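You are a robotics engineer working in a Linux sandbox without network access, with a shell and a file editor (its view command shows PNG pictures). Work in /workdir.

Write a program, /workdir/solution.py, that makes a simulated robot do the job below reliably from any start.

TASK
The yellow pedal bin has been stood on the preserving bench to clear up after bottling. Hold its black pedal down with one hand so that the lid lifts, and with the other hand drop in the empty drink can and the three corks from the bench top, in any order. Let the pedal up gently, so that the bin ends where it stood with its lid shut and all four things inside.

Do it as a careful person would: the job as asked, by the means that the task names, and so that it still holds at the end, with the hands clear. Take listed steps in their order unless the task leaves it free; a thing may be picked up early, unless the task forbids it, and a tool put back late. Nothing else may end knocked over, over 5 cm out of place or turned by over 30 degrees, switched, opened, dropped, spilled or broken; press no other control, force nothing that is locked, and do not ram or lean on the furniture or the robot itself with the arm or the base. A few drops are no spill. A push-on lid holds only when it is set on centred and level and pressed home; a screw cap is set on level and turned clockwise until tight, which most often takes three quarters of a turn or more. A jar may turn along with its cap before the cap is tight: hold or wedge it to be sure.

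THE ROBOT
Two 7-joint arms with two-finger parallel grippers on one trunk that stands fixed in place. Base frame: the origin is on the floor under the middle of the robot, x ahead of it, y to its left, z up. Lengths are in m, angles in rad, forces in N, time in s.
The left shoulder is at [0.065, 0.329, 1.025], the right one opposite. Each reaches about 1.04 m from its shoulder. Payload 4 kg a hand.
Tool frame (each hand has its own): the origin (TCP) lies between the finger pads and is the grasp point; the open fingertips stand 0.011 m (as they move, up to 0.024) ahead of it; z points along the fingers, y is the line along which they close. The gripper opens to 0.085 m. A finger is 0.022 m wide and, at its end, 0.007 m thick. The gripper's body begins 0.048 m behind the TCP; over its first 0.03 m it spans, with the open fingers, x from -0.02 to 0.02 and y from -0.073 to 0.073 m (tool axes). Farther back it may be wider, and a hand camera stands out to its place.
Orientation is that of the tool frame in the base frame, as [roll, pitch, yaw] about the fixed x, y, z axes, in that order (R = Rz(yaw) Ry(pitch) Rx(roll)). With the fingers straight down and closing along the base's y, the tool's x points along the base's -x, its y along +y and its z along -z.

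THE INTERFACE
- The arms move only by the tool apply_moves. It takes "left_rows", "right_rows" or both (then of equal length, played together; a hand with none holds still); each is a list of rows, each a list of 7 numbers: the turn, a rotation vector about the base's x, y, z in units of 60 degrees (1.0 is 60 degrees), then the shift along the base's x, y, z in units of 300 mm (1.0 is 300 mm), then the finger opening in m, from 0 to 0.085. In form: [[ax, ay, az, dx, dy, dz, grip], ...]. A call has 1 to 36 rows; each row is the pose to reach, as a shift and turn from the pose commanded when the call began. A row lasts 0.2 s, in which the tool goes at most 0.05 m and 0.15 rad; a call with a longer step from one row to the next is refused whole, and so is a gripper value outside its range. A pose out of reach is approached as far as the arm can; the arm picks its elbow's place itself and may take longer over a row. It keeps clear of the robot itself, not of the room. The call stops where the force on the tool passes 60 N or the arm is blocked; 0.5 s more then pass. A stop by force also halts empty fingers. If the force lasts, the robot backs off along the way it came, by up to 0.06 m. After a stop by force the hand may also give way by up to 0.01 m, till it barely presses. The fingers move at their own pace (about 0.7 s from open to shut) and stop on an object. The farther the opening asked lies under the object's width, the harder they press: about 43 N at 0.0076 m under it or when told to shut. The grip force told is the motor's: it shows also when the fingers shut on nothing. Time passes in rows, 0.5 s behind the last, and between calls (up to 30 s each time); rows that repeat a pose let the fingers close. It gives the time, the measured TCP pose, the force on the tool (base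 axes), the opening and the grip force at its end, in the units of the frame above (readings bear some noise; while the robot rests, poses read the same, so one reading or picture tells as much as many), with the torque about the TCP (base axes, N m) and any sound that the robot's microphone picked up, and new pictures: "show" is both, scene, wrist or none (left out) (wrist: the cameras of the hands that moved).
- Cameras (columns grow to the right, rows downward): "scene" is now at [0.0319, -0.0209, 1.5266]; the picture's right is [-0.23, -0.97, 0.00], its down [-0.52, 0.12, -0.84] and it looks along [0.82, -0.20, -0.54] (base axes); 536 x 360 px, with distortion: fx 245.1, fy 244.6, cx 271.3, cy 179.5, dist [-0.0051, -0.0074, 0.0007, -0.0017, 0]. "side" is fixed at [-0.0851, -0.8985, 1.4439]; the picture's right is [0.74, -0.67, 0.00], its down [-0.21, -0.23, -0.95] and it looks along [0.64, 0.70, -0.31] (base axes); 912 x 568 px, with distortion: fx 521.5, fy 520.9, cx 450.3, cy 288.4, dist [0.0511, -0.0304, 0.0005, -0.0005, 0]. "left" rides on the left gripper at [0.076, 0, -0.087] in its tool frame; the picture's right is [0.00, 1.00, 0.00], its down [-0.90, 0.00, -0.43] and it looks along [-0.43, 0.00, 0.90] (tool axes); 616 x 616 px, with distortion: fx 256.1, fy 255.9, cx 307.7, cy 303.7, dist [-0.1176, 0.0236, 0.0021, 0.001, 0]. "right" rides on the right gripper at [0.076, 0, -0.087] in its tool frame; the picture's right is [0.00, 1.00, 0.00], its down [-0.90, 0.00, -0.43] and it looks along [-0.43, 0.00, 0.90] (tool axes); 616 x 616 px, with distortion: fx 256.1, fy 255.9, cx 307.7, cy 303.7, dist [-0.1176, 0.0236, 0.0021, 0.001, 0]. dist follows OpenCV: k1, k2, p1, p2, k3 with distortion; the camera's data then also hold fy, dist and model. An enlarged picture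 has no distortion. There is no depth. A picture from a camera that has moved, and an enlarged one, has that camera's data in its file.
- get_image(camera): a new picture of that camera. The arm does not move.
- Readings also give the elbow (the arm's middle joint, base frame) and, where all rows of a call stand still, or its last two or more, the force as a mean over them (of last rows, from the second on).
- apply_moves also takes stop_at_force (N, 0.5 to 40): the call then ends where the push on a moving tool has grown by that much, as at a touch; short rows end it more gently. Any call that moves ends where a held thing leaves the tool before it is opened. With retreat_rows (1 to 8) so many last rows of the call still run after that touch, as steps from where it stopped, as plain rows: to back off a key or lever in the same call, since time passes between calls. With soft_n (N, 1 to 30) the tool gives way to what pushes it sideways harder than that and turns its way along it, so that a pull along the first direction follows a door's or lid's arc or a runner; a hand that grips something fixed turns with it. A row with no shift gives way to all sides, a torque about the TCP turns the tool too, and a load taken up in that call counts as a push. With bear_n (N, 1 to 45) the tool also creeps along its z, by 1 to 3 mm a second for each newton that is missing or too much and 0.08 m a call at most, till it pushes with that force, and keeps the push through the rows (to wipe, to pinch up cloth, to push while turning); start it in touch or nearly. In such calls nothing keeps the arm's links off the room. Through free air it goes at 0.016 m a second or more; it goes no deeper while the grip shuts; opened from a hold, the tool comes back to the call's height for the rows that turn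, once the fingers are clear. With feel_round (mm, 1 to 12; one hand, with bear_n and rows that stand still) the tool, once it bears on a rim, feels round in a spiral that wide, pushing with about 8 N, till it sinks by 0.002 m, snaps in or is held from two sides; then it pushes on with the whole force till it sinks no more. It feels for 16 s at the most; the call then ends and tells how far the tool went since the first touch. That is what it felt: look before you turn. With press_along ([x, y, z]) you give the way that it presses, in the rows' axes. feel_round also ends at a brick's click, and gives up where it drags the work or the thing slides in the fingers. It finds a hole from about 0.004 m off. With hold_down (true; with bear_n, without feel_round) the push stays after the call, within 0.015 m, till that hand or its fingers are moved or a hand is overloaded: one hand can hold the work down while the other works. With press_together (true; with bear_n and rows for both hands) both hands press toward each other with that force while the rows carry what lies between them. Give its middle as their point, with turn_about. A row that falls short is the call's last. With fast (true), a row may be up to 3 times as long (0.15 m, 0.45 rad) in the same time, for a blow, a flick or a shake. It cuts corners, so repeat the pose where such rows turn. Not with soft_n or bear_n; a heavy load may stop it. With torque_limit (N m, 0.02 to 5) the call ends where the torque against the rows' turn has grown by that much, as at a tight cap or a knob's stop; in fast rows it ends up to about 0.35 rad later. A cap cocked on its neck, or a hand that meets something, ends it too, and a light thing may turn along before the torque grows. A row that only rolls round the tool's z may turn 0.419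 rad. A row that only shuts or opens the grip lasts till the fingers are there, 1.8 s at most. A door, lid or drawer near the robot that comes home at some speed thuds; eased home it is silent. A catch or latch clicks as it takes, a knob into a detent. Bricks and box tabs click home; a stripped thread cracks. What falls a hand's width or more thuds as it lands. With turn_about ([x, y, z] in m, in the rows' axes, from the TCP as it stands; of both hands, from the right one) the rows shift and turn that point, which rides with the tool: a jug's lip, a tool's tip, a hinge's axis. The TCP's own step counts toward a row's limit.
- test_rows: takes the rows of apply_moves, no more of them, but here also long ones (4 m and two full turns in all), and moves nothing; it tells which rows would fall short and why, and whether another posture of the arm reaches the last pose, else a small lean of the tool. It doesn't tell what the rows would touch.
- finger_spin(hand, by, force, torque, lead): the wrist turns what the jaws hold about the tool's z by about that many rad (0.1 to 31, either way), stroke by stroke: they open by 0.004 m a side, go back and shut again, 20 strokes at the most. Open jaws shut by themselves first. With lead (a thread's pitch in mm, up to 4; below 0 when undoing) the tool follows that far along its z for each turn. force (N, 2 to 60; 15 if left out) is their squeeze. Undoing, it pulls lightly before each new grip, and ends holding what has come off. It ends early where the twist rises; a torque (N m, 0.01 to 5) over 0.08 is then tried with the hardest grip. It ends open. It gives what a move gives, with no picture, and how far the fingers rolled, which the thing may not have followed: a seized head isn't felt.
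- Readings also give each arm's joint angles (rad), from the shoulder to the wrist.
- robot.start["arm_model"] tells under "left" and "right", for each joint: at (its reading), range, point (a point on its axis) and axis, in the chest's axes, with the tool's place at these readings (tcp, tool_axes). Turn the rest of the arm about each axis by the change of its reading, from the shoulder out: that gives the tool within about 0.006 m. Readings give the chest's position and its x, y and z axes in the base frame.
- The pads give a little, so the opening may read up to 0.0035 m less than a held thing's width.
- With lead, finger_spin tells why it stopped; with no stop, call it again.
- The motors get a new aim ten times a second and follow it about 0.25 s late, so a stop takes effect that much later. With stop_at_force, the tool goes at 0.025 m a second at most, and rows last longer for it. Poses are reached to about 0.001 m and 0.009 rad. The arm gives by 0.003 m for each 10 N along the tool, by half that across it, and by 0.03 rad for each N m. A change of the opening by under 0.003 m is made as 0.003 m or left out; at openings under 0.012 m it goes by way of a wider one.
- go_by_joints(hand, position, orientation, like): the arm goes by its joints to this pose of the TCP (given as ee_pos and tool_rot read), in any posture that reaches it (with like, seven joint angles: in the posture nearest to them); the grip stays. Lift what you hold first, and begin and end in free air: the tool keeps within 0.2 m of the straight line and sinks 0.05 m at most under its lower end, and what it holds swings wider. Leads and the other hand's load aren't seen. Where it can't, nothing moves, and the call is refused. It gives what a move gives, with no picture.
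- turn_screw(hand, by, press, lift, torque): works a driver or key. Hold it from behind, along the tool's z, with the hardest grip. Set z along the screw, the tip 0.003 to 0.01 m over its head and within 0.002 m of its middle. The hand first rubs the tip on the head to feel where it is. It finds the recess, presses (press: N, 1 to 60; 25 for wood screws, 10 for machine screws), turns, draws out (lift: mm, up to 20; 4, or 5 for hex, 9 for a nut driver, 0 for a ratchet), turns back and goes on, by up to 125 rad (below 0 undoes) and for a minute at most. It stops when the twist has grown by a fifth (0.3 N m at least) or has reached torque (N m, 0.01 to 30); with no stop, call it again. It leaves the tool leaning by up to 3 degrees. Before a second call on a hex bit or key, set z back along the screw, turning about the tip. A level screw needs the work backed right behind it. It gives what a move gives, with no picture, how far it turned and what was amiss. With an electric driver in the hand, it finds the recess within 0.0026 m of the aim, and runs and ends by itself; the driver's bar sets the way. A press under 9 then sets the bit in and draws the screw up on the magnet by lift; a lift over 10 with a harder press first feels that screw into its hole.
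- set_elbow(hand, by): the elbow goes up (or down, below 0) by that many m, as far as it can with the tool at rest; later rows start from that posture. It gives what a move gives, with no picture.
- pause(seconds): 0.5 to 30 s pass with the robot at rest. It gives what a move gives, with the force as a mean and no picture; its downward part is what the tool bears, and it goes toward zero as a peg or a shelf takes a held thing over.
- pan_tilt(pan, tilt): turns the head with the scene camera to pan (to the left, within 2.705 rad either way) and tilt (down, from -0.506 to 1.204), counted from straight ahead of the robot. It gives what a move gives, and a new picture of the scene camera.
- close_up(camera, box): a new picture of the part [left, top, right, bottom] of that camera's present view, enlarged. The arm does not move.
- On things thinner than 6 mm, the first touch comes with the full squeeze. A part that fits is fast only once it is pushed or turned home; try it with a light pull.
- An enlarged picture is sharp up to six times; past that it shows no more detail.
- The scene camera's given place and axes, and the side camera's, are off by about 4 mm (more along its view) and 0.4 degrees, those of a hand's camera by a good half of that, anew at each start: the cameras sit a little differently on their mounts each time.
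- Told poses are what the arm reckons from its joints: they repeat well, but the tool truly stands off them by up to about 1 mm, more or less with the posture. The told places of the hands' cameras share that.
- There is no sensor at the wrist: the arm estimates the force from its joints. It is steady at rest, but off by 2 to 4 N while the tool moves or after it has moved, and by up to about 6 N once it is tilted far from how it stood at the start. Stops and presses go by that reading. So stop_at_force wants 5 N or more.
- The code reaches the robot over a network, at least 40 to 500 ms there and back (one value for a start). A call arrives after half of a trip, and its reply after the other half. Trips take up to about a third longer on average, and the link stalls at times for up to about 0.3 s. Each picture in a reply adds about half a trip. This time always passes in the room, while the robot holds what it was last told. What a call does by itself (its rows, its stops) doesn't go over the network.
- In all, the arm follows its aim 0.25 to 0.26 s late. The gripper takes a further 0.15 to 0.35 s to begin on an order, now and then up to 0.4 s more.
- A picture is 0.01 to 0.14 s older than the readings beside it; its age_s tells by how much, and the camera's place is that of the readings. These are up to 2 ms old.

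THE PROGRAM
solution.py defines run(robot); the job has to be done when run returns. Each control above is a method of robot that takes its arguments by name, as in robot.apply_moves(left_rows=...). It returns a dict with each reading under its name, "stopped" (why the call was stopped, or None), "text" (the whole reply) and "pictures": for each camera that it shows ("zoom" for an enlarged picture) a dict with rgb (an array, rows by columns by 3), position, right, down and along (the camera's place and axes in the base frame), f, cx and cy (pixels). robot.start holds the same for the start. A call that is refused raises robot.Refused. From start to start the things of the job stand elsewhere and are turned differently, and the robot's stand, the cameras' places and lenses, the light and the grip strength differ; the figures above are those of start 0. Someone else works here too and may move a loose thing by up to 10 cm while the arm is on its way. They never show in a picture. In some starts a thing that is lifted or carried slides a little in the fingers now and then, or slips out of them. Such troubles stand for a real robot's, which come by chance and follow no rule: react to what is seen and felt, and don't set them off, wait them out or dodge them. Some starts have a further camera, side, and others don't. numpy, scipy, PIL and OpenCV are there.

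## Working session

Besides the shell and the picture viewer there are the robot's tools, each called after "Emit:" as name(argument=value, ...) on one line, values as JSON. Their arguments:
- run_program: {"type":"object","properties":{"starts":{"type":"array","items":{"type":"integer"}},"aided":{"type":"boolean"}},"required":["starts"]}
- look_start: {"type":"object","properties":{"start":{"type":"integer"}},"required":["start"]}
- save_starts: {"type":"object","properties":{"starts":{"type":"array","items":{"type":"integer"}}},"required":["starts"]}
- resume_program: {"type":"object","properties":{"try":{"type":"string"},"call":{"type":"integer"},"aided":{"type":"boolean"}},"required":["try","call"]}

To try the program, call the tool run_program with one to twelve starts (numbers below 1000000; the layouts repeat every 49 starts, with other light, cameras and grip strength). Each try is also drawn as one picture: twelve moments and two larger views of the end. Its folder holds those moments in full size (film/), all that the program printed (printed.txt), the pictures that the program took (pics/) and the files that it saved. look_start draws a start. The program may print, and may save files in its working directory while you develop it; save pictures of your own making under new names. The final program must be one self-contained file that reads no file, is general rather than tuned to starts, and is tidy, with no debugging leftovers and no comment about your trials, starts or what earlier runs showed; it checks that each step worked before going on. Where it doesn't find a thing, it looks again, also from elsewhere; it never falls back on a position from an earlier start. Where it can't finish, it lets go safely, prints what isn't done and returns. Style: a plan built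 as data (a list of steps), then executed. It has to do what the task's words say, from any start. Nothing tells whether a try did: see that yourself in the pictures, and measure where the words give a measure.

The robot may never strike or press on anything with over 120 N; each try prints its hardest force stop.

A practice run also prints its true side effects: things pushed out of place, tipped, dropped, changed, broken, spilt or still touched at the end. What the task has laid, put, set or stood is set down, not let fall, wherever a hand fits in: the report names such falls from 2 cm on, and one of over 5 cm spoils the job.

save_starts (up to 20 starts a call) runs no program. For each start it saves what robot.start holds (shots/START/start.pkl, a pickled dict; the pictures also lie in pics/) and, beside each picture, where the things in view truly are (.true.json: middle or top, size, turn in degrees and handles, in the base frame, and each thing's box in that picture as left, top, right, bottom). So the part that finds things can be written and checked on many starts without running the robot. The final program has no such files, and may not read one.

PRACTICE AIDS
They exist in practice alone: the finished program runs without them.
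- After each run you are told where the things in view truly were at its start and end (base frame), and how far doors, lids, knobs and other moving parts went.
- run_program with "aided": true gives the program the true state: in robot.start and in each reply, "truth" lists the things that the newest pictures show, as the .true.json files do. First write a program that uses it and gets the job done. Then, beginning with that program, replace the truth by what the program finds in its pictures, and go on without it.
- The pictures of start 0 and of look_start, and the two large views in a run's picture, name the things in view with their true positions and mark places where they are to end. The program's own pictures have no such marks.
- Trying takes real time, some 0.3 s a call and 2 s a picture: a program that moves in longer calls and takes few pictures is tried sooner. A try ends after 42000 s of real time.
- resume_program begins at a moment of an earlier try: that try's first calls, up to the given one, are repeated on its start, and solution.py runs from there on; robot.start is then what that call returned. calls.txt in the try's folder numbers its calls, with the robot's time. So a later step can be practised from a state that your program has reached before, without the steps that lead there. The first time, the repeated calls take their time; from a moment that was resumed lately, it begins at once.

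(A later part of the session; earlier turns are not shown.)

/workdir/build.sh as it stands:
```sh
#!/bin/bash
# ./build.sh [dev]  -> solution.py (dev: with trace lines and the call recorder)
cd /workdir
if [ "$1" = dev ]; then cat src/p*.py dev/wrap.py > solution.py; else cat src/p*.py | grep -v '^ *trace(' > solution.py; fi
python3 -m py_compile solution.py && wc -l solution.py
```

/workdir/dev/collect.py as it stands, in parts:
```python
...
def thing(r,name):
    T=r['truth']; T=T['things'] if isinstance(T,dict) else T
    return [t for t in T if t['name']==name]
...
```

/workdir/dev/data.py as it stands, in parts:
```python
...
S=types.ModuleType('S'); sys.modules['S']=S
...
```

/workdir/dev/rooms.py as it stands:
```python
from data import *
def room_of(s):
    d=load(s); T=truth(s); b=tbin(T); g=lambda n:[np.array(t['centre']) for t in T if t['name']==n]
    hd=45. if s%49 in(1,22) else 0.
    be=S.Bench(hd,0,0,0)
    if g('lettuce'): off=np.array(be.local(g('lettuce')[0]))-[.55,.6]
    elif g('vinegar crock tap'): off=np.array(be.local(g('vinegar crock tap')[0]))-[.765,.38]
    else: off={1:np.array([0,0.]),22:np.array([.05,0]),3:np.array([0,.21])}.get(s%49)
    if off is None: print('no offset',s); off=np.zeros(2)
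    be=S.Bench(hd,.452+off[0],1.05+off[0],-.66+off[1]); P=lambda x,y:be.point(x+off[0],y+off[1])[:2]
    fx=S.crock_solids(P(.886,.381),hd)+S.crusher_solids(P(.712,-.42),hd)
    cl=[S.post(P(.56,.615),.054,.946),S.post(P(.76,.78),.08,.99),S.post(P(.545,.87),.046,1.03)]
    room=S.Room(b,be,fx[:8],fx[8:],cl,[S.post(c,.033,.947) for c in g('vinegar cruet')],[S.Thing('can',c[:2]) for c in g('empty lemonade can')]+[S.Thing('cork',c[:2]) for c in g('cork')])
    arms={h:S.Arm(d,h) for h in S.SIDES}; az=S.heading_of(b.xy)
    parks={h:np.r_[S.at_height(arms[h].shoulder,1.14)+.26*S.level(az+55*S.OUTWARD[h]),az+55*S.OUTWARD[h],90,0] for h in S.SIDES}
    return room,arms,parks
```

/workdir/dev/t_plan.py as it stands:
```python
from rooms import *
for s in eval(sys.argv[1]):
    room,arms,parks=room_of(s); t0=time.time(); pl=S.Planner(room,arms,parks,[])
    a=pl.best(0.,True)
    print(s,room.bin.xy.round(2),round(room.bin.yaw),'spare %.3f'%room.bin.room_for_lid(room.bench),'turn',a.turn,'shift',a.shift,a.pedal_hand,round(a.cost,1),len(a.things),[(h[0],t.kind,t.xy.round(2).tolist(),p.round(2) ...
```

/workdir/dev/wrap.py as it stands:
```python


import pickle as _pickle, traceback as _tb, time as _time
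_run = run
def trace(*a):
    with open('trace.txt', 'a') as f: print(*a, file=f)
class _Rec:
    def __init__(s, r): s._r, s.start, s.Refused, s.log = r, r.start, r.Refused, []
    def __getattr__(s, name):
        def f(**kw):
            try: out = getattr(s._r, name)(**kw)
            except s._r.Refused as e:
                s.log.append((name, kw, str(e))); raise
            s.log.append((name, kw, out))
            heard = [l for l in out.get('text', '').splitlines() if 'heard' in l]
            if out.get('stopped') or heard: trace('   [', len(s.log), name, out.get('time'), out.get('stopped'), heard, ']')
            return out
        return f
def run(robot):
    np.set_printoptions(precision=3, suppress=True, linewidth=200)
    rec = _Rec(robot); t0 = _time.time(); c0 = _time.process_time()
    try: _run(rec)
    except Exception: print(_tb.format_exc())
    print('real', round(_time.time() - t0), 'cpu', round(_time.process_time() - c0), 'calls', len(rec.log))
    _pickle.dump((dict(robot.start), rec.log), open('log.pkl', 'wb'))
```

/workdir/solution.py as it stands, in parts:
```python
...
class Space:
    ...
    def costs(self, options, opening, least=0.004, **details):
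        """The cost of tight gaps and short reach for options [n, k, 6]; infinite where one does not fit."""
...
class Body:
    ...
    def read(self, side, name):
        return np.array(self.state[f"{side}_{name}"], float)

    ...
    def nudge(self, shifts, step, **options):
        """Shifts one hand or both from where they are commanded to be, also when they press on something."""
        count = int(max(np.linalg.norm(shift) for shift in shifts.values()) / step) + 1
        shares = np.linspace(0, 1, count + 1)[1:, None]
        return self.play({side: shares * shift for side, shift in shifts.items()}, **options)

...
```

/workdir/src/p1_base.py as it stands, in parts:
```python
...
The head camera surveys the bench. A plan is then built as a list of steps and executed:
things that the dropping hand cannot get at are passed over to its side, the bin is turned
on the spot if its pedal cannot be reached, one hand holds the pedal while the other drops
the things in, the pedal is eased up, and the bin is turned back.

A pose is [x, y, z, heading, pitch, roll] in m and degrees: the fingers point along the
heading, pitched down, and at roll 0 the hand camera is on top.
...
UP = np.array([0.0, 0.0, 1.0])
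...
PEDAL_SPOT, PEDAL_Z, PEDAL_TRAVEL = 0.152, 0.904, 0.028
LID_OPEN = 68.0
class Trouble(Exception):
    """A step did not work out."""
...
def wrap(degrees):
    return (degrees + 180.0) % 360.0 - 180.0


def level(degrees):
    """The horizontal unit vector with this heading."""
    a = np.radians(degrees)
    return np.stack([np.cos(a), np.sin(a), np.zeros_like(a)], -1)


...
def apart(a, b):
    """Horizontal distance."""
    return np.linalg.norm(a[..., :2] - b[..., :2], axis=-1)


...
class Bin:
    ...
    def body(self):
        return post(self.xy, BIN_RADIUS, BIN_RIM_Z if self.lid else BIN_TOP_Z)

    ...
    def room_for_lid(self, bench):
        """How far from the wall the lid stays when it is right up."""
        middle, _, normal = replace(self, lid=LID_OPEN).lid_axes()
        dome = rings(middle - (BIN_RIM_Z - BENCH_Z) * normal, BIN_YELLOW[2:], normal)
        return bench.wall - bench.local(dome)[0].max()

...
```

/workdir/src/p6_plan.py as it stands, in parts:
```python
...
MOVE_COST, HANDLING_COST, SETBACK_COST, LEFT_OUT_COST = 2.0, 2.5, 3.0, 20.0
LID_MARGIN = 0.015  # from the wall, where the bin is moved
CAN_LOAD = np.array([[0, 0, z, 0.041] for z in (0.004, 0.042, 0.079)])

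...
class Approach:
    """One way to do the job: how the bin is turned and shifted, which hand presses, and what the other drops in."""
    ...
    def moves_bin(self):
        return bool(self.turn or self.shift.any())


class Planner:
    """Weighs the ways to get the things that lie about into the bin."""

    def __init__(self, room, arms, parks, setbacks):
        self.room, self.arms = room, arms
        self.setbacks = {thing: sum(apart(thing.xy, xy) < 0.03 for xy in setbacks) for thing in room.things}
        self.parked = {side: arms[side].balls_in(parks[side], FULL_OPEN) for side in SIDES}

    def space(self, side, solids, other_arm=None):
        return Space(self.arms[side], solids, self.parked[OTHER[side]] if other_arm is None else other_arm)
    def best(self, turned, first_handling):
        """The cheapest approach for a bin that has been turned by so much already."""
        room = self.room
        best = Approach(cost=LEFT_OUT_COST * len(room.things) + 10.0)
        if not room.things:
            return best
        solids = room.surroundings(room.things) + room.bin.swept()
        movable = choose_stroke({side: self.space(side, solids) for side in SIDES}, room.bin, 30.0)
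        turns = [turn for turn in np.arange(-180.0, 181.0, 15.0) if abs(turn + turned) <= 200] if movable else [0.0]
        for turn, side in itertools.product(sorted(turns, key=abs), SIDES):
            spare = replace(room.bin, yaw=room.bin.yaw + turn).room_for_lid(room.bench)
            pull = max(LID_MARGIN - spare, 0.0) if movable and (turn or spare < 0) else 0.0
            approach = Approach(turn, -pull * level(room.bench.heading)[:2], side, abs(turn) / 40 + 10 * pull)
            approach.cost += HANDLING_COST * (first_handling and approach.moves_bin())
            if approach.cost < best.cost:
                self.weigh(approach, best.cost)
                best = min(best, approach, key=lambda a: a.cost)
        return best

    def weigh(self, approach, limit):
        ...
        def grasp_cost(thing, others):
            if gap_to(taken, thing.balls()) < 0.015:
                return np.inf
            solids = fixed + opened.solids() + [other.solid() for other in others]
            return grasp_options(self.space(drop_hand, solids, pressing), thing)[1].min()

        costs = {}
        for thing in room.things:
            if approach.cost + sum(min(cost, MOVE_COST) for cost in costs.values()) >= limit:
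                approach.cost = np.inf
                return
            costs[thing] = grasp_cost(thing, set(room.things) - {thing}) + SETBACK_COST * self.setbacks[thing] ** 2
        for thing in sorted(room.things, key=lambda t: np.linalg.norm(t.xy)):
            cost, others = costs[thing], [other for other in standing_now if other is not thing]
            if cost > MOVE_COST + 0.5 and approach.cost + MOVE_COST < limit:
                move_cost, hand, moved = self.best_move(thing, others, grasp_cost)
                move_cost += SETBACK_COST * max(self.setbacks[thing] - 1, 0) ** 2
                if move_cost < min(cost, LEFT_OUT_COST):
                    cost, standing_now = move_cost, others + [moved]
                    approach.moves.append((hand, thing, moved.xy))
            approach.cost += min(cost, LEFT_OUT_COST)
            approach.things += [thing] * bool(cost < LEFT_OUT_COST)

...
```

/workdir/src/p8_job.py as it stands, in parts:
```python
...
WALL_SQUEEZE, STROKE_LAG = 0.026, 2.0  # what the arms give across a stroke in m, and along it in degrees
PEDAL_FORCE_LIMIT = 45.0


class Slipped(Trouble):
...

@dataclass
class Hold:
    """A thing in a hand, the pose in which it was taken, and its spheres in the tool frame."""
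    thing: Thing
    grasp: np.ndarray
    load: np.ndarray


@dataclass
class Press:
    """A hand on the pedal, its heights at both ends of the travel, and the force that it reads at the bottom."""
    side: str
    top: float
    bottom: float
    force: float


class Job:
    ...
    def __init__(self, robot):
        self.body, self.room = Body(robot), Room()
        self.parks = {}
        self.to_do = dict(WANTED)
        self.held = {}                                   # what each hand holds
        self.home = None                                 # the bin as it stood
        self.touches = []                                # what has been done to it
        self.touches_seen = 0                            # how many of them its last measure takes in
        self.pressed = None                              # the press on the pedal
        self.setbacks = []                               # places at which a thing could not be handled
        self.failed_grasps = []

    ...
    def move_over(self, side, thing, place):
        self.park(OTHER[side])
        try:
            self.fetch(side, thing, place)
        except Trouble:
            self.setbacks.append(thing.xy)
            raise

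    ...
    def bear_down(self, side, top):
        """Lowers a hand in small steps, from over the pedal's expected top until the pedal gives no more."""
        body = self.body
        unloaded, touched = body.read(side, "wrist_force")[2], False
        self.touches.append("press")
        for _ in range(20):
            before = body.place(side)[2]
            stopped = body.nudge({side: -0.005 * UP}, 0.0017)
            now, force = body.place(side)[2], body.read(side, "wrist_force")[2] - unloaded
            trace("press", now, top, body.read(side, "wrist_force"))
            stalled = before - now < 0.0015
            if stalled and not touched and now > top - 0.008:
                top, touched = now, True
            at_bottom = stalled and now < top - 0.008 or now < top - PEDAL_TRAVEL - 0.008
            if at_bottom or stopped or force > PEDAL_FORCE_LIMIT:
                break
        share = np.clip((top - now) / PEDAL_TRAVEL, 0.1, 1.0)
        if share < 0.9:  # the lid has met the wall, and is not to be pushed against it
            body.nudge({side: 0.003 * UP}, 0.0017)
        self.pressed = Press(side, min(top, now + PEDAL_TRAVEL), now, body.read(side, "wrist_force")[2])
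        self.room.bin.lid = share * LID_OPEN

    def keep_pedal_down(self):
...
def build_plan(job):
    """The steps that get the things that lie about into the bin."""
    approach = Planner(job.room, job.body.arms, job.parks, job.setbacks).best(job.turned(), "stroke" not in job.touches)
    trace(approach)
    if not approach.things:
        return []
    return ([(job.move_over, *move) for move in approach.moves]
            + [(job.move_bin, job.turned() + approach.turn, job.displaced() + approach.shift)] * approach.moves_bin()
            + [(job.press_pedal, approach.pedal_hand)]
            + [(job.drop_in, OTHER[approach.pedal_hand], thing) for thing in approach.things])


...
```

Emit:
run_program(starts=[607787,187,236,285,334,158,170,178,235,182,188,193], aided=true)

```text
start 607787: the program ran to its end; ended at 23 s after 11 calls; force stops 0; side effects: none; picture: runs/029_start607787/film.png
truly, at the start (base frame, m): empty lemonade can middle [0.543, -0.285, 0.917], turned -146.0 degrees; yellow recycling bin middle [0.919, -0.094, 1.032], turned -11.0 degrees; cork middle [0.466, 0.292, 0.881], turned -73.0 degrees; cork middle [0.557, 0.22, 0.881], turned 173.0 degrees; cork middle [0.706, 0.256, 0.881], turned 153.0 degrees; vinegar cruet middle [0.55, 0.461, 0.902], turned -90.0 degrees; lettuce middle [0.55, 0.6, 0.906], turned -90.0 degrees; vinegar crock tap middle [0.765, 0.38, 1.043], turned to 0.0 degrees (shut 0.0, open 90.0)
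truly, at the end (base frame, m): empty lemonade can middle [0.543, -0.285, 0.917], turned -146.0 degrees; yellow recycling bin middle [0.919, -0.094, 1.032], turned -11.0 degrees; cork middle [0.466, 0.292, 0.881], turned -73.0 degrees; cork middle [0.557, 0.22, 0.881], turned 173.0 degrees; cork middle [0.706, 0.256, 0.881], turned 153.0 degrees; lettuce middle [0.55, 0.6, 0.906], turned -90.0 degrees; vinegar cruet middle [0.55, 0.461, 0.902], turned -90.0 degrees
truly, parts that move: vinegar crock tap turns from 0 (shut) to 90 (open) degrees: 0 at the start, 0 to 0 on the way, 0 at the end
bin Bin(xy=array([ 0.92 , -0.093]), yaw=-98.98265385998118, lid=0.0, rough=True) Bench(heading=-0.272576952001514, front=np.float64(0.4501468666439846), wall=np.float64(1.0551468666439852), end=np.float64(-0.6486000659910962)) spare 3.4305941771561876e-05
stroke ({'left': array([ 64.227,   0.96 , -33.273,  26.   , -90.   ]), 'right': array([-115.773,    0.96 ,   29.227,   14.   ,    0.   ])}, np.float64(30.0))
0.0 [-0.  0.] right 2.2971509784043356
real 41 cpu 4 calls 11

start 187: the program ran to its end; ended at 21 s after 11 calls; force stops 0; side effects: none; picture: runs/029_start187/film.png
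truly, at the start (base frame, m): empty lemonade can middle [0.543, -0.285, 0.917], turned -146.0 degrees; yellow recycling bin middle [0.919, -0.094, 1.032], turned -11.0 degrees; cork middle [0.466, 0.292, 0.881], turned -73.0 degrees; cork middle [0.557, 0.22, 0.881], turned 173.0 degrees; cork middle [0.706, 0.256, 0.881], turned 153.0 degrees; vinegar cruet middle [0.55, 0.461, 0.902], turned -90.0 degrees; lettuce middle [0.55, 0.6, 0.906], turned -90.0 degrees; vinegar crock tap middle [0.765, 0.38, 1.043], turned to 0.0 degrees (shut 0.0, open 90.0)
truly, at the end (base frame, m): empty lemonade can middle [0.543, -0.285, 0.917], turned -146.0 degrees; yellow recycling bin middle [0.919, -0.094, 1.032], turned -11.0 degrees; cork middle [0.466, 0.292, 0.881], turned -73.0 degrees; cork middle [0.557, 0.22, 0.881], turned 173.0 degrees; cork middle [0.706, 0.256, 0.881], turned 153.0 degrees; lettuce middle [0.55, 0.6, 0.906], turned -90.0 degrees; vinegar cruet middle [0.55, 0.461, 0.902], turned -90.0 degrees
truly, parts that move: vinegar crock tap turns from 0 (shut) to 90 (open) degrees: 0 at the start, 0 to 0 on the way, 0 at the end
bin Bin(xy=array([ 0.911, -0.099]), yaw=-99.27288070278252, lid=0.0, rough=True) Bench(heading=-0.17240744609620418, front=np.float64(0.44642289350062947), wall=np.float64(1.04142289350063), end=np.float64(-0.6557944062250134)) spare -0.0054589478544897485
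stroke ({'left': array([ 63.828,   0.96 , -33.672,  26.   , -90.   ]), 'right': array([-116.172,    0.96 ,   28.828,   14.   ,    0.   ])}, np.float64(30.0))
-15.0 [-0.033  0.   ] right 4.484982375325728
real 36 cpu 4 calls 11

start 236: the program ran to its end; ended at 21 s after 11 calls; force stops 0; side effects: none; picture: runs/029_start236/film.png
truly, at the start (base frame, m): empty lemonade can middle [0.543, -0.285, 0.917], turned -146.0 degrees; yellow recycling bin middle [0.919, -0.094, 1.032], turned -11.0 degrees; cork middle [0.466, 0.292, 0.881], turned -73.0 degrees; cork middle [0.557, 0.22, 0.881], turned 173.0 degrees; cork middle [0.706, 0.256, 0.881], turned 153.0 degrees; vinegar cruet middle [0.55, 0.461, 0.902], turned -90.0 degrees; lettuce middle [0.55, 0.6, 0.906], turned -90.0 degrees; vinegar crock tap middle [0.765, 0.38, 1.043], turned to 0.0 degrees (shut 0.0, open 90.0)
truly, at the end (base frame, m): empty lemonade can middle [0.543, -0.285, 0.917], turned -146.0 degrees; yellow recycling bin middle [0.919, -0.094, 1.032], turned -11.0 degrees; cork middle [0.466, 0.292, 0.881], turned -73.0 degrees; cork middle [0.557, 0.22, 0.881], turned 173.0 degrees; cork middle [0.706, 0.256, 0.881], turned 153.0 degrees; lettuce middle [0.55, 0.6, 0.906], turned -90.0 degrees; vinegar cruet middle [0.55, 0.461, 0.902], turned -90.0 degrees
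truly, parts that move: vinegar crock tap turns from 0 (shut) to 90 (open) degrees: 0 at the start, 0 to 0 on the way, 0 at the end
bin Bin(xy=array([ 0.929, -0.099]), yaw=-99.18059618502377, lid=0.0, rough=True) Bench(heading=-0.3573321607042992, front=np.float64(0.45928914764530115), wall=np.float64(1.0642891476453018), end=np.float64(-0.6585744967523101)) spare -0.00011479284757820452
stroke ({'left': array([ 68.893,   0.96 , -33.607,  26.   , -90.   ]), 'right': array([-111.107,    0.96 ,   28.893,   14.   ,    0.   ])}, np.float64(25.0))
-15.0 [-0.028  0.   ] right 4.6078987479895375
real 40 cpu 4 calls 11

start 285: the program ran to its end; ended at 24 s after 11 calls; force stops 0; side effects: none; picture: runs/029_start285/film.png
truly, at the start (base frame, m): empty lemonade can middle [0.543, -0.285, 0.917], turned -146.0 degrees; yellow recycling bin middle [0.919, -0.094, 1.032], turned -11.0 degrees; cork middle [0.466, 0.292, 0.881], turned -73.0 degrees; cork middle [0.557, 0.22, 0.881], turned 173.0 degrees; cork middle [0.706, 0.256, 0.881], turned 153.0 degrees; vinegar cruet middle [0.55, 0.461, 0.902], turned -90.0 degrees; lettuce middle [0.55, 0.6, 0.906], turned -90.0 degrees; vinegar crock tap middle [0.765, 0.38, 1.043], turned to 0.0 degrees (shut 0.0, open 90.0)
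truly, at the end (base frame, m): empty lemonade can middle [0.543, -0.285, 0.917], turned -146.0 degrees; yellow recycling bin middle [0.919, -0.094, 1.032], turned -11.0 degrees; cork middle [0.466, 0.292, 0.881], turned -73.0 degrees; cork middle [0.557, 0.22, 0.881], turned 173.0 degrees; cork middle [0.706, 0.256, 0.881], turned 153.0 degrees; lettuce middle [0.55, 0.6, 0.906], turned -90.0 degrees; vinegar cruet middle [0.55, 0.461, 0.902], turned -90.0 degrees
truly, parts that move: vinegar crock tap turns from 0 (shut) to 90 (open) degrees: 0 at the start, 0 to 0 on the way, 0 at the end
bin Bin(xy=array([ 0.93 , -0.096]), yaw=-98.8204172075208, lid=0.0, rough=True) Bench(heading=-0.12024544092329048, front=np.float64(0.46049118395253485), wall=np.float64(1.0654911839525356), end=np.float64(-0.658695535443887)) spare 5.429433402226458e-05
stroke ({'left': array([ 69.13,   0.96, -33.37,  26.  , -90.  ]), 'right': array([-110.87,    0.96,   29.13,   14.  ,    0.  ])}, np.float64(25.0))
0.0 [-0.  0.] right 2.3241681812893806
real 41 cpu 3 calls 11

start 334: the program ran to its end; ended at 22 s after 11 calls; force stops 0; side effects: none; picture: runs/029_start334/film.png
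truly, at the start (base frame, m): empty lemonade can middle [0.543, -0.285, 0.917], turned -146.0 degrees; yellow recycling bin middle [0.919, -0.094, 1.032], turned -11.0 degrees; cork middle [0.466, 0.292, 0.881], turned -73.0 degrees; cork middle [0.557, 0.22, 0.881], turned 173.0 degrees; cork middle [0.706, 0.256, 0.881], turned 153.0 degrees; vinegar cruet middle [0.55, 0.461, 0.902], turned -90.0 degrees; lettuce middle [0.55, 0.6, 0.906], turned -90.0 degrees; vinegar crock tap middle [0.765, 0.38, 1.043], turned to 0.0 degrees (shut 0.0, open 90.0)
truly, at the end (base frame, m): empty lemonade can middle [0.543, -0.285, 0.917], turned -146.0 degrees; yellow recycling bin middle [0.919, -0.094, 1.032], turned -11.0 degrees; cork middle [0.466, 0.292, 0.881], turned -73.0 degrees; cork middle [0.557, 0.22, 0.881], turned 173.0 degrees; cork middle [0.706, 0.256, 0.881], turned 153.0 degrees; lettuce middle [0.55, 0.6, 0.906], turned -90.0 degrees; vinegar cruet middle [0.55, 0.461, 0.902], turned -90.0 degrees
truly, parts that move: vinegar crock tap turns from 0 (shut) to 90 (open) degrees: 0 at the start, 0 to 0 on the way, 0 at the end
bin Bin(xy=array([ 0.922, -0.092]), yaw=-98.44834878103505, lid=0.0, rough=True) Bench(heading=0.3141604766267907, front=np.float64(0.4517600685255124), wall=np.float64(1.056760068525513), end=np.float64(-0.6618808871008112)) spare -5.102357936381807e-06
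stroke ({'left': array([ 64.314,   0.96 , -33.186,  26.   , -90.   ]), 'right': array([-115.686,    0.96 ,   29.314,   14.   ,    0.   ])}, np.float64(30.0))
-15.0 [-0.028 -0.   ] right 4.5771110429520805
real 41 cpu 4 calls 11

start 158: the program ran to its end; ended at 20 s after 11 calls; force stops 0; side effects: none; picture: runs/029_start158/film.png
truly, at the start (base frame, m): empty lemonade can middle [0.589, -0.231, 0.917], turned -139.0 degrees; yellow recycling bin middle [0.912, 0.075, 1.032], turned -49.0 degrees; cork middle [0.596, 0.242, 0.881], turned 86.0 degrees; cork middle [0.468, 0.19, 0.881], turned 59.0 degrees; cork middle [0.635, 0.015, 0.881], turned -111.0 degrees; vinegar cruet middle [0.617, 0.36, 0.902], turned -90.0 degrees; lettuce middle [0.55, 0.6, 0.906], turned -90.0 degrees; vinegar crock tap middle [0.765, 0.38, 1.043], turned to 0.0 degrees (shut 0.0, open 90.0)
truly, at the end (base frame, m): empty lemonade can middle [0.589, -0.231, 0.917], turned -139.0 degrees; yellow recycling bin middle [0.912, 0.075, 1.032], turned -49.0 degrees; cork middle [0.596, 0.242, 0.881], turned 86.0 degrees; cork middle [0.468, 0.19, 0.881], turned 59.0 degrees; cork middle [0.635, 0.015, 0.881], turned -111.0 degrees; lettuce middle [0.55, 0.6, 0.906], turned -90.0 degrees
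truly, parts that move: vinegar crock tap turns from 0 (shut) to 90 (open) degrees: 0 at the start, 0 to 0 on the way, 0 at the end
bin Bin(xy=array([0.914, 0.077]), yaw=-138.49633777612007, lid=0.0, rough=True) Bench(heading=-0.4286617864545743, front=np.float64(0.45356293407645853), wall=np.float64(1.0535629340764592), end=np.float64(-0.646055358932118)) spare -0.012924473409003046
stroke ({'left': array([104.821,   1.   ,  -0.179,  38.   , -90.   ]), 'right': array([-75.179,   1.   ,  39.821,  14.   ,  90.   ])}, np.float64(15.0))
30.0 [-0.02  0.  ] right 5.4801186105598
real 39 cpu 10 calls 11

start 170: the program ran to its end; ended at 27 s after 11 calls; force stops 0; side effects: none; picture: runs/029_start170/film.png
truly, at the start (base frame, m): empty lemonade can middle [0.508, -0.465, 0.917], turned 172.0 degrees; yellow recycling bin middle [0.92, -0.13, 1.032], turned -109.0 degrees; cork middle [0.485, -0.049, 0.881], turned 92.0 degrees; cork middle [0.508, 0.118, 0.881], turned 166.0 degrees; cork middle [0.632, 0.085, 0.881], turned -61.0 degrees; vinegar cruet middle [0.55, 0.208, 0.902], turned -90.0 degrees; lettuce middle [0.55, 0.6, 0.906], turned -90.0 degrees; vinegar crock tap middle [0.765, 0.38, 1.043], turned to 0.0 degrees (shut 0.0, open 90.0)
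truly, at the end (base frame, m): empty lemonade can middle [0.508, -0.465, 0.917], turned 172.0 degrees; yellow recycling bin middle [0.92, -0.13, 1.032], turned -109.0 degrees; cork middle [0.485, -0.049, 0.881], turned 92.0 degrees; cork middle [0.508, 0.118, 0.881], turned 166.0 degrees; cork middle [0.632, 0.085, 0.881], turned -61.0 degrees; lettuce middle [0.55, 0.6, 0.906], turned -90.0 degrees
truly, parts that move: vinegar crock tap turns from 0 (shut) to 90 (open) degrees: 0 at the start, 0 to 0 on the way, 0 at the end
bin Bin(xy=array([ 0.918, -0.13 ]), yaw=161.17912502878212, lid=0.0, rough=True) Bench(heading=-0.5389561534564464, front=np.float64(0.4496005439058989), wall=np.float64(1.0496005439058993), end=np.float64(-0.6460677083879389)) spare -0.013912642472569514
stroke ({'left': array([ 66.961,   0.96 , -35.539,  26.   , -90.   ]), 'right': array([-113.039,    0.96 ,   11.961,   26.   ,   90.   ])}, np.float64(10.0))
-45.0 [-0.035  0.   ] left 5.1706137902975335
real 48 cpu 9 calls 11

start 178: the program ran to its end; ended at 33 s after 16 calls; force stops 0; side effects: none; picture: runs/029_start178/film.png
truly, at the start (base frame, m): empty lemonade can middle [0.547, -0.24, 0.917], turned -113.0 degrees; yellow recycling bin middle [0.917, -0.052, 1.032], turned -129.0 degrees; cork middle [0.584, 0.153, 0.881], turned 177.0 degrees; cork middle [0.467, 0.242, 0.881], turned 49.0 degrees; cork middle [0.551, 0.347, 0.881], turned -146.0 degrees; vinegar cruet middle [0.642, 0.41, 0.902], turned -90.0 degrees; vinegar crock tap middle [0.765, 0.43, 1.043], turned to 0.0 degrees (shut 0.0, open 90.0); lettuce middle [0.55, 0.65, 0.906], turned -90.0 degrees
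truly, at the end (base frame, m): empty lemonade can middle [0.547, -0.24, 0.917], turned -113.0 degrees; yellow recycling bin middle [0.917, -0.052, 1.032], turned -129.0 degrees; cork middle [0.584, 0.153, 0.881], turned 177.0 degrees; cork middle [0.467, 0.242, 0.881], turned 49.0 degrees; cork middle [0.551, 0.347, 0.881], turned -146.0 degrees; lettuce middle [0.55, 0.65, 0.906], turned -90.0 degrees
truly, parts that move: vinegar crock tap turns from 0 (shut) to 90 (open) degrees: 0 at the start, 0 to 0 on the way, 0 at the end
bin Bin(xy=array([ 0.912, -0.048]), yaw=140.69014381694592, lid=0.0, rough=True) Bench(heading=0.4694474337959691, front=np.float64(0.45192464850223035), wall=np.float64(1.0419246485022309), end=np.float64(-0.6107757008822053)) spare -0.022880935784388212
stroke ({'left': array([ 61.969,   0.96 , -38.031,  26.   , -90.   ]), 'right': array([-118.031,    0.96 ,   24.469,   14.   ,    0.   ])}, np.float64(30.0))
-30.0 [-0.031 -0.   ] left 6.023019804896235
real 56 cpu 8 calls 16

start 235: the program ran to its end; ended at 24 s after 11 calls; force stops 0; side effects: none; picture: runs/029_start235/film.png
truly, at the start (base frame, m): empty lemonade can middle [0.531, -0.392, 0.917], turned -127.0 degrees; yellow recycling bin middle [0.905, -0.166, 1.032], turned -132.0 degrees; cork middle [0.541, 0.313, 0.881], turned 118.0 degrees; cork middle [0.537, 0.262, 0.881], turned -32.0 degrees; cork middle [0.817, 0.169, 0.881], turned 176.0 degrees; vinegar cruet middle [0.631, 0.36, 0.902], turned -90.0 degrees; lettuce middle [0.55, 0.6, 0.906], turned -90.0 degrees; vinegar crock tap middle [0.765, 0.38, 1.043], turned to 0.0 degrees (shut 0.0, open 90.0)
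truly, at the end (base frame, m): empty lemonade can middle [0.531, -0.392, 0.917], turned -127.0 degrees; yellow recycling bin middle [0.905, -0.166, 1.032], turned -132.0 degrees; cork middle [0.541, 0.313, 0.881], turned 118.0 degrees; cork middle [0.537, 0.262, 0.881], turned -32.0 degrees; cork middle [0.817, 0.169, 0.881], turned 176.0 degrees; lettuce middle [0.55, 0.6, 0.906], turned -90.0 degrees
truly, parts that move: vinegar crock tap turns from 0 (shut) to 90 (open) degrees: 0 at the start, 0 to 0 on the way, 0 at the end
bin Bin(xy=array([ 0.914, -0.159]), yaw=136.57976423626323, lid=0.0, rough=True) Bench(heading=-0.6035910166049945, front=np.float64(0.45522247853300424), wall=np.float64(1.0602224785330048), end=np.float64(-0.6390534456680894)) spare -0.008126808051478251
stroke ({'left': array([ 60.146,   1.   , -37.354,  14.   , -90.   ]), 'right': array([-119.854,    1.   ,   10.146,   14.   ,   90.   ])}, np.float64(25.0))
30.0 [-0.011  0.   ] right 8.757153286320838
real 55 cpu 20 calls 11

start 182: the program ran to its end; ended at 32 s after 16 calls; force stops 0; side effects: none; picture: runs/029_start182/film.png
truly, at the start (base frame, m): empty lemonade can middle [0.495, -0.287, 0.917], turned -41.0 degrees; yellow recycling bin middle [0.9, -0.074, 1.032], turned -159.0 degrees; cork middle [0.587, 0.214, 0.881], turned -36.0 degrees; cork middle [0.462, 0.493, 0.881], turned 149.0 degrees; cork middle [0.774, 0.124, 0.881], turned -99.0 degrees; vinegar cruet middle [0.55, 0.413, 0.902], turned -90.0 degrees; lettuce middle [0.55, 0.6, 0.906], turned -90.0 degrees; vinegar crock tap middle [0.765, 0.38, 1.043], turned to 0.0 degrees (shut 0.0, open 90.0)
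truly, at the end (base frame, m): empty lemonade can middle [0.495, -0.287, 0.917], turned -41.0 degrees; yellow recycling bin middle [0.9, -0.074, 1.032], turned -159.0 degrees; cork middle [0.587, 0.214, 0.881], turned -36.0 degrees; cork middle [0.462, 0.493, 0.881], turned 149.0 degrees; cork middle [0.774, 0.124, 0.881], turned -99.0 degrees; lettuce middle [0.55, 0.6, 0.906], turned -90.0 degrees; vinegar cruet middle [0.55, 0.413, 0.902], turned -90.0 degrees
truly, parts that move: vinegar crock tap turns from 0 (shut) to 90 (open) degrees: 0 at the start, 0 to 0 on the way, 0 at the end
bin Bin(xy=array([ 0.901, -0.081]), yaw=109.81967994455732, lid=0.0, rough=True) Bench(heading=-0.36298300770696823, front=np.float64(0.45697781277438554), wall=np.float64(1.051977812774386), end=np.float64(-0.6549485765907221)) spare 0.0037754972811698817
stroke ({'left': array([ 64.887,   0.96 , -40.113,  26.   , -90.   ]), 'right': array([-115.113,    0.96 ,   37.387,   14.   ,    0.   ])}, np.float64(30.0))
0.0 [-0.  0.] left 6.706910802226989
real 53 cpu 7 calls 16

start 188: the program ran to its end; ended at 21 s after 11 calls; force stops 0; side effects: none; picture: runs/029_start188/film.png
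truly, at the start (base frame, m): empty lemonade can middle [0.586, -0.082, 0.917], turned -164.0 degrees; yellow recycling bin middle [0.89, 0.049, 1.032], turned -134.0 degrees; cork middle [0.532, 0.033, 0.881], turned -17.0 degrees; cork middle [0.557, 0.212, 0.881], turned 126.0 degrees; cork middle [0.684, 0.01, 0.881], turned 172.0 degrees; vinegar cruet middle [0.614, 0.36, 0.902], turned -90.0 degrees; lettuce middle [0.55, 0.6, 0.906], turned -90.0 degrees; vinegar crock tap middle [0.765, 0.38, 1.043], turned to 0.0 degrees (shut 0.0, open 90.0)
truly, at the end (base frame, m): empty lemonade can middle [0.586, -0.082, 0.917], turned -164.0 degrees; yellow recycling bin middle [0.89, 0.049, 1.032], turned -134.0 degrees; cork middle [0.532, 0.033, 0.881], turned -17.0 degrees; cork middle [0.557, 0.212, 0.881], turned 126.0 degrees; cork middle [0.684, 0.01, 0.881], turned 172.0 degrees; lettuce middle [0.55, 0.6, 0.906], turned -90.0 degrees
truly, parts that move: vinegar crock tap turns from 0 (shut) to 90 (open) degrees: 0 at the start, 0 to 0 on the way, 0 at the end
bin Bin(xy=array([0.901, 0.05 ]), yaw=134.47875946944063, lid=0.0, rough=True) Bench(heading=0.18857440578878126, front=np.float64(0.4562682391177847), wall=np.float64(1.0662682391177851), end=np.float64(-0.6677665330494998)) spare 0.012044918822012196
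stroke ({'left': array([ 98.189,   1.   , -24.311,  14.   ,   0.   ]), 'right': array([-81.811,   1.   ,  38.189,  14.   ,  90.   ])}, np.float64(30.0))
0.0 [-0. -0.] left 1.31029832542464
real 34 cpu 4 calls 11

start 193: the program ran to its end; ended at 26 s after 11 calls; force stops 0; side effects: none; picture: runs/029_start193/film.png
truly, at the start (base frame, m): empty lemonade can middle [0.613, -0.167, 0.917], turned -168.0 degrees; yellow recycling bin middle [0.951, 0.044, 1.032], turned -102.0 degrees; cork middle [0.535, 0.038, 0.881], turned -18.0 degrees; cork middle [0.664, 0.279, 0.881], turned -66.0 degrees; cork middle [0.54, 0.119, 0.881], turned 57.0 degrees; vinegar cruet middle [0.6, 0.27, 0.902], turned -90.0 degrees; lettuce middle [0.6, 0.6, 0.906], turned -90.0 degrees
truly, at the end (base frame, m): empty lemonade can middle [0.613, -0.167, 0.917], turned -168.0 degrees; yellow recycling bin middle [0.951, 0.044, 1.032], turned -102.0 degrees; cork middle [0.535, 0.038, 0.881], turned -18.0 degrees; cork middle [0.664, 0.279, 0.881], turned -66.0 degrees; cork middle [0.54, 0.119, 0.881], turned 57.0 degrees
bin Bin(xy=array([0.963, 0.035]), yaw=168.5216332296015, lid=0.0, rough=True) Bench(heading=-0.14378134275182974, front=np.float64(0.5032717267583869), wall=np.float64(1.1132717267583874), end=np.float64(-0.6721529507781999)) spare 0.009532883421235372
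stroke ({'left': array([102.106,   1.   , -25.394,  14.   ,   0.   ]), 'right': array([-77.894,   1.   ,  29.606,  14.   ,  90.   ])}, np.float64(10.0))
0.0 [-0.  0.] left 5.097250152780147
real 43 cpu 9 calls 11
```

```bash
cd /workdir; python3 - <<'EOF'
def sub(p,a,b,n=1):
    s=open(p).read(); assert s.count(a)==n,(p,a,s.count(a)); open(p,'w').write(s.replace(a,b))
P='src/p6_plan.py'
sub(P,'''LID_MARGIN = 0.015  # from the wall, where the bin is moved
''','''LID_DOUBT, LID_MARGIN = 0.009, 0.02  # the gap from the raised lid to the wall: the least to trust, and the one to make
''')
sub(P,'''class Planner:
''','''@dataclass
class Setbacks:
    """What has gone wrong so far, for the next plan to avoid."""
    places: list = field(default_factory=list)   # where a thing could not be handled
    presses: list = field(default_factory=list)  # for each round, the hand on the pedal and the way the pedal pointed
    wall: float = 0.0                            # how much nearer than it looks the wall is taken to be

    def with_thing(self, thing):
        return sum(apart(thing.xy, xy) < 0.03 for xy in self.places)

    def with_press(self, side, yaw):
        return sum(hand == side and abs(wrap(yaw - tried)) < 20 for hand, tried in self.presses)


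class Planner:
''')
sub(P,'''        self.room, self.arms = room, arms
        self.setbacks = {thing: sum(apart(thing.xy, xy) < 0.03 for xy in setbacks) for thing in room.things}
''','''        self.room, self.arms, self.setbacks = room, arms, setbacks
''')
sub(P,'''            spare = replace(room.bin, yaw=room.bin.yaw + turn).room_for_lid(room.bench)
            pull = max(LID_MARGIN - spare, 0.0) if movable and (turn or spare < 0) else 0.0
            approach = Approach(turn, -pull * level(room.bench.heading)[:2], side, abs(turn) / 40 + 10 * pull)
            approach.cost += HANDLING_COST * (first_handling and approach.moves_bin())
''','''            yaw = room.bin.yaw + turn
            spare = replace(room.bin, yaw=yaw).room_for_lid(room.bench) - self.setbacks.wall
            pull = max(LID_MARGIN - spare, 0.0) if movable and (turn or spare < LID_DOUBT) else 0.0
            approach = Approach(turn, -pull * level(room.bench.heading)[:2], side, abs(turn) / 40 + 10 * pull)
            repeats = self.setbacks.with_press(side, yaw)
            approach.cost += HANDLING_COST * (first_handling and approach.moves_bin())
            approach.cost += SETBACK_COST * repeats * (repeats - 1)
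''')
sub(P,'''            costs[thing] = grasp_cost(thing, set(room.things) - {thing}) + SETBACK_COST * self.setbacks[thing] ** 2
''','''            costs[thing] = grasp_cost(thing, set(room.things) - {thing})
            costs[thing] += SETBACK_COST * self.setbacks.with_thing(thing) ** 2
''')
sub(P,'max(self.setbacks[thing] - 1, 0)','max(self.setbacks.with_thing(thing) - 1, 0)')
J='src/p8_job.py'
sub(J,'''        self.setbacks = []                               # places at which a thing could not be handled
''','''        self.setbacks = Setbacks()
''')
sub(J,'self.setbacks.append(thing.xy)','self.setbacks.places.append(thing.xy)',2)
sub(J,'''PEDAL_FORCE_LIMIT = 45.0
''','''PEDAL_FORCE_LIMIT = 45.0
LID_FREE = 0.9 * LID_OPEN  # a lid that stops short of this has met the wall
''')
sub(J,'''        share = np.clip((top - now) / PEDAL_TRAVEL, 0.1, 1.0)
        if share < 0.9:  # the lid has met the wall, and is not to be pushed against it
            body.nudge({side: 0.003 * UP}, 0.0017)
        self.pressed = Press(side, min(top, now + PEDAL_TRAVEL), now, body.read(side, "wrist_force")[2])
        self.room.bin.lid = share * LID_OPEN
''','''        self.room.bin.lid = LID_OPEN * np.clip((top - now) / PEDAL_TRAVEL, 0.1, 1.0)
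        if self.room.bin.lid < LID_FREE:
            body.nudge({side: 0.003 * UP}, 0.0017)
        self.pressed = Press(side, min(top, now + PEDAL_TRAVEL), now, body.read(side, "wrist_force")[2])

    def check_lid_free(self):
        """Fails if the lid stops short, so that the next plan makes room for it, unless that has been done in vain."""
        if self.room.bin.lid < LID_FREE and self.setbacks.wall < 2 * LID_MARGIN:
            self.setbacks.wall += LID_MARGIN
            raise Trouble("the lid has no room to open fully")
''')
sub(J,'''    if not approach.things:
        return []
''','''    if not approach.things:
        return []
    job.setbacks.presses.append((approach.pedal_hand, job.room.bin.yaw + approach.turn))
''')
sub(J,'''            + [(job.press_pedal, approach.pedal_hand)]
''','''            + [(job.press_pedal, approach.pedal_hand), (job.check_lid_free,)]
''')
sub('src/p1_base.py','''things that the dropping hand cannot get at are passed over to its side, the bin is turned
on the spot if its pedal cannot be reached, one hand holds the pedal while the other drops
the things in, the pedal is eased up, and the bin is turned back.
''','''things that the dropping hand cannot get at are passed over to its side, the bin is turned
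if its pedal cannot be reached and drawn forward if its lid would meet the wall, one hand
holds the pedal while the other drops the things in, the pedal is eased up, and the bin is
put back as it stood. What a round leaves undone is surveyed and planned for anew.
''')
EOF
./build.sh dev; awk 'length>120' solution.py | grep -v trace; sed -i 's/S.Planner(room,arms,parks,\[\])/S.Planner(room,arms,parks,S.Setbacks())/' dev/t_plan.py; cd dev; cat > t_plan2.py <<'EOF'
from rooms import *
for s in eval(sys.argv[1]):
    for name,sb,err in (('plain',S.Setbacks(),0),('est+7mm',S.Setbacks(),.007),('wall',S.Setbacks(wall=.02),.007),('twice',None,0)):
        room,arms,parks=room_of(s); room.bench.wall+=err
        if sb is None: sb=S.Setbacks(presses=[first]*2)
        a=S.Planner(room,arms,parks,sb).best(0.,True)
        if name=='plain': first=(a.pedal_hand,room.bin.yaw+a.turn)
        print(s,name,'spare %.3f'%room.bin.room_for_lid(room.bench),'turn',a.turn,'shift',a.shift,a.pedal_hand,round(a.cost,1),len(a.things),len(a.moves),flush=True)
EOF
(timeout 560 python3 t_plan2.py "[40,35,41,46,16]" > /tmp/a.txt 2>&1 &); timeout 560 python3 t_plan2.py "[11,23,31,39,38]" > /tmp/b.txt 2>&1; sleep 5; cat /tmp/a.txt /tmp/b.txt
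```

```text
2064 solution.py
40 plain spare -0.007 turn 0.0 shift [-0.027 -0.   ] right 4.5 4 0
40 est+7mm spare 0.000 turn 0.0 shift [-0.02 -0.  ] right 4.4 4 0
40 wall spare 0.000 turn 0.0 shift [-0.04 -0.  ] right 4.6 4 0
40 twice spare -0.007 turn -30.0 shift [-0.042 -0.   ] right 5.2 4 0
35 plain spare 0.003 turn 120.0 shift [-0.023 -0.   ] right 7.1 4 0
35 est+7mm spare 0.010 turn 0.0 shift [-0. -0.] left 6.6 4 1
35 wall spare 0.010 turn 120.0 shift [-0.036 -0.   ] right 7.2 4 0
35 twice spare 0.003 turn 150.0 shift [-0.005 -0.   ] right 8.0 4 0
41 plain spare 0.007 turn -15.0 shift [-0.012 -0.   ] left 4.4 4 0
41 est+7mm spare 0.014 turn 0.0 shift [-0. -0.] left 1.6 4 0
41 wall spare 0.014 turn -15.0 shift [-0.025 -0.   ] left 4.9 4 0
41 twice spare 0.007 turn -45.0 shift [-0. -0.] left 6.5 4 0
46 plain spare 0.008 turn 75.0 shift [-0.021 -0.   ] right 6.6 4 0
46 est+7mm spare 0.015 turn 0.0 shift [-0. -0.] left 4.7 4 1
46 wall spare 0.015 turn 75.0 shift [-0.034 -0.   ] right 6.6 4 0
46 twice spare 0.008 turn -15.0 shift [-0.02 -0.  ] left 7.2 4 1
16 plain spare 0.013 turn 0.0 shift [-0. -0.] left 3.5 4 1
16 est+7mm spare 0.020 turn 0.0 shift [-0. -0.] left 3.5 4 1
16 wall spare 0.020 turn 0.0 shift [-0.02 -0.  ] left 6.1 4 1
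16 twice spare 0.013 turn 30.0 shift [-0.031 -0.   ] left 7.1 4 1
11 plain spare -0.015 turn 30.0 shift [-0.027 -0.   ] right 5.6 4 0
11 est+7mm spare -0.008 turn 30.0 shift [-0.02 -0.  ] right 5.5 4 0
11 wall spare -0.008 turn 30.0 shift [-0.04 -0.  ] right 5.7 4 0
11 twice spare -0.015 turn -90.0 shift [-0.035 -0.   ] left 6.8 4 0
23 plain spare -0.014 turn -45.0 shift [-0.04 -0.  ] left 5.2 4 0
23 est+7mm spare -0.007 turn -45.0 shift [-0.033 -0.   ] left 5.1 4 0
23 wall spare -0.007 turn -45.0 shift [-0.053 -0.   ] left 5.5 4 0
23 twice spare -0.014 turn -75.0 shift [-0.008 -0.   ] left 6.1 4 0
31 plain spare -0.020 turn -30.0 shift [-0.034 -0.   ] left 6.3 4 0
31 est+7mm spare -0.013 turn -30.0 shift [-0.027 -0.   ] left 6.3 4 0
31 wall spare -0.013 turn -30.0 shift [-0.047 -0.   ] left 6.3 4 0
31 twice spare -0.020 turn 90.0 shift [-0.04 -0.  ] right 6.5 4 0
39 plain spare -0.008 turn 90.0 shift [-0.028 -0.   ] right 8.5 4 0
39 est+7mm spare -0.001 turn 90.0 shift [-0.021 -0.   ] right 8.4 4 0
39 wall spare -0.001 turn 90.0 shift [-0.041 -0.   ] right 8.8 4 0
39 twice spare -0.008 turn 30.0 shift [-0.016 -0.   ] right 8.7 4 1
38 plain spare 0.019 turn 0.0 shift [-0. -0.] left 1.3 4 0
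38 est+7mm spare 0.026 turn 0.0 shift [-0. -0.] left 1.3 4 0
38 wall spare 0.026 turn -15.0 shift [-0.015 -0.   ] left 4.0 4 0
38 twice spare 0.019 turn -30.0 shift [-0. -0.] left 4.3 4 0
```

```bash
cd /workdir; ./build.sh dev; sed -i 's/self.setbacks = Setbacks()/self.setbacks = Setbacks(wall=-0.02)/' solution.py; grep -n "Setbacks(wall" solution.py
```

```text
2064 solution.py
1510:        self.setbacks = Setbacks(wall=-0.02)
```

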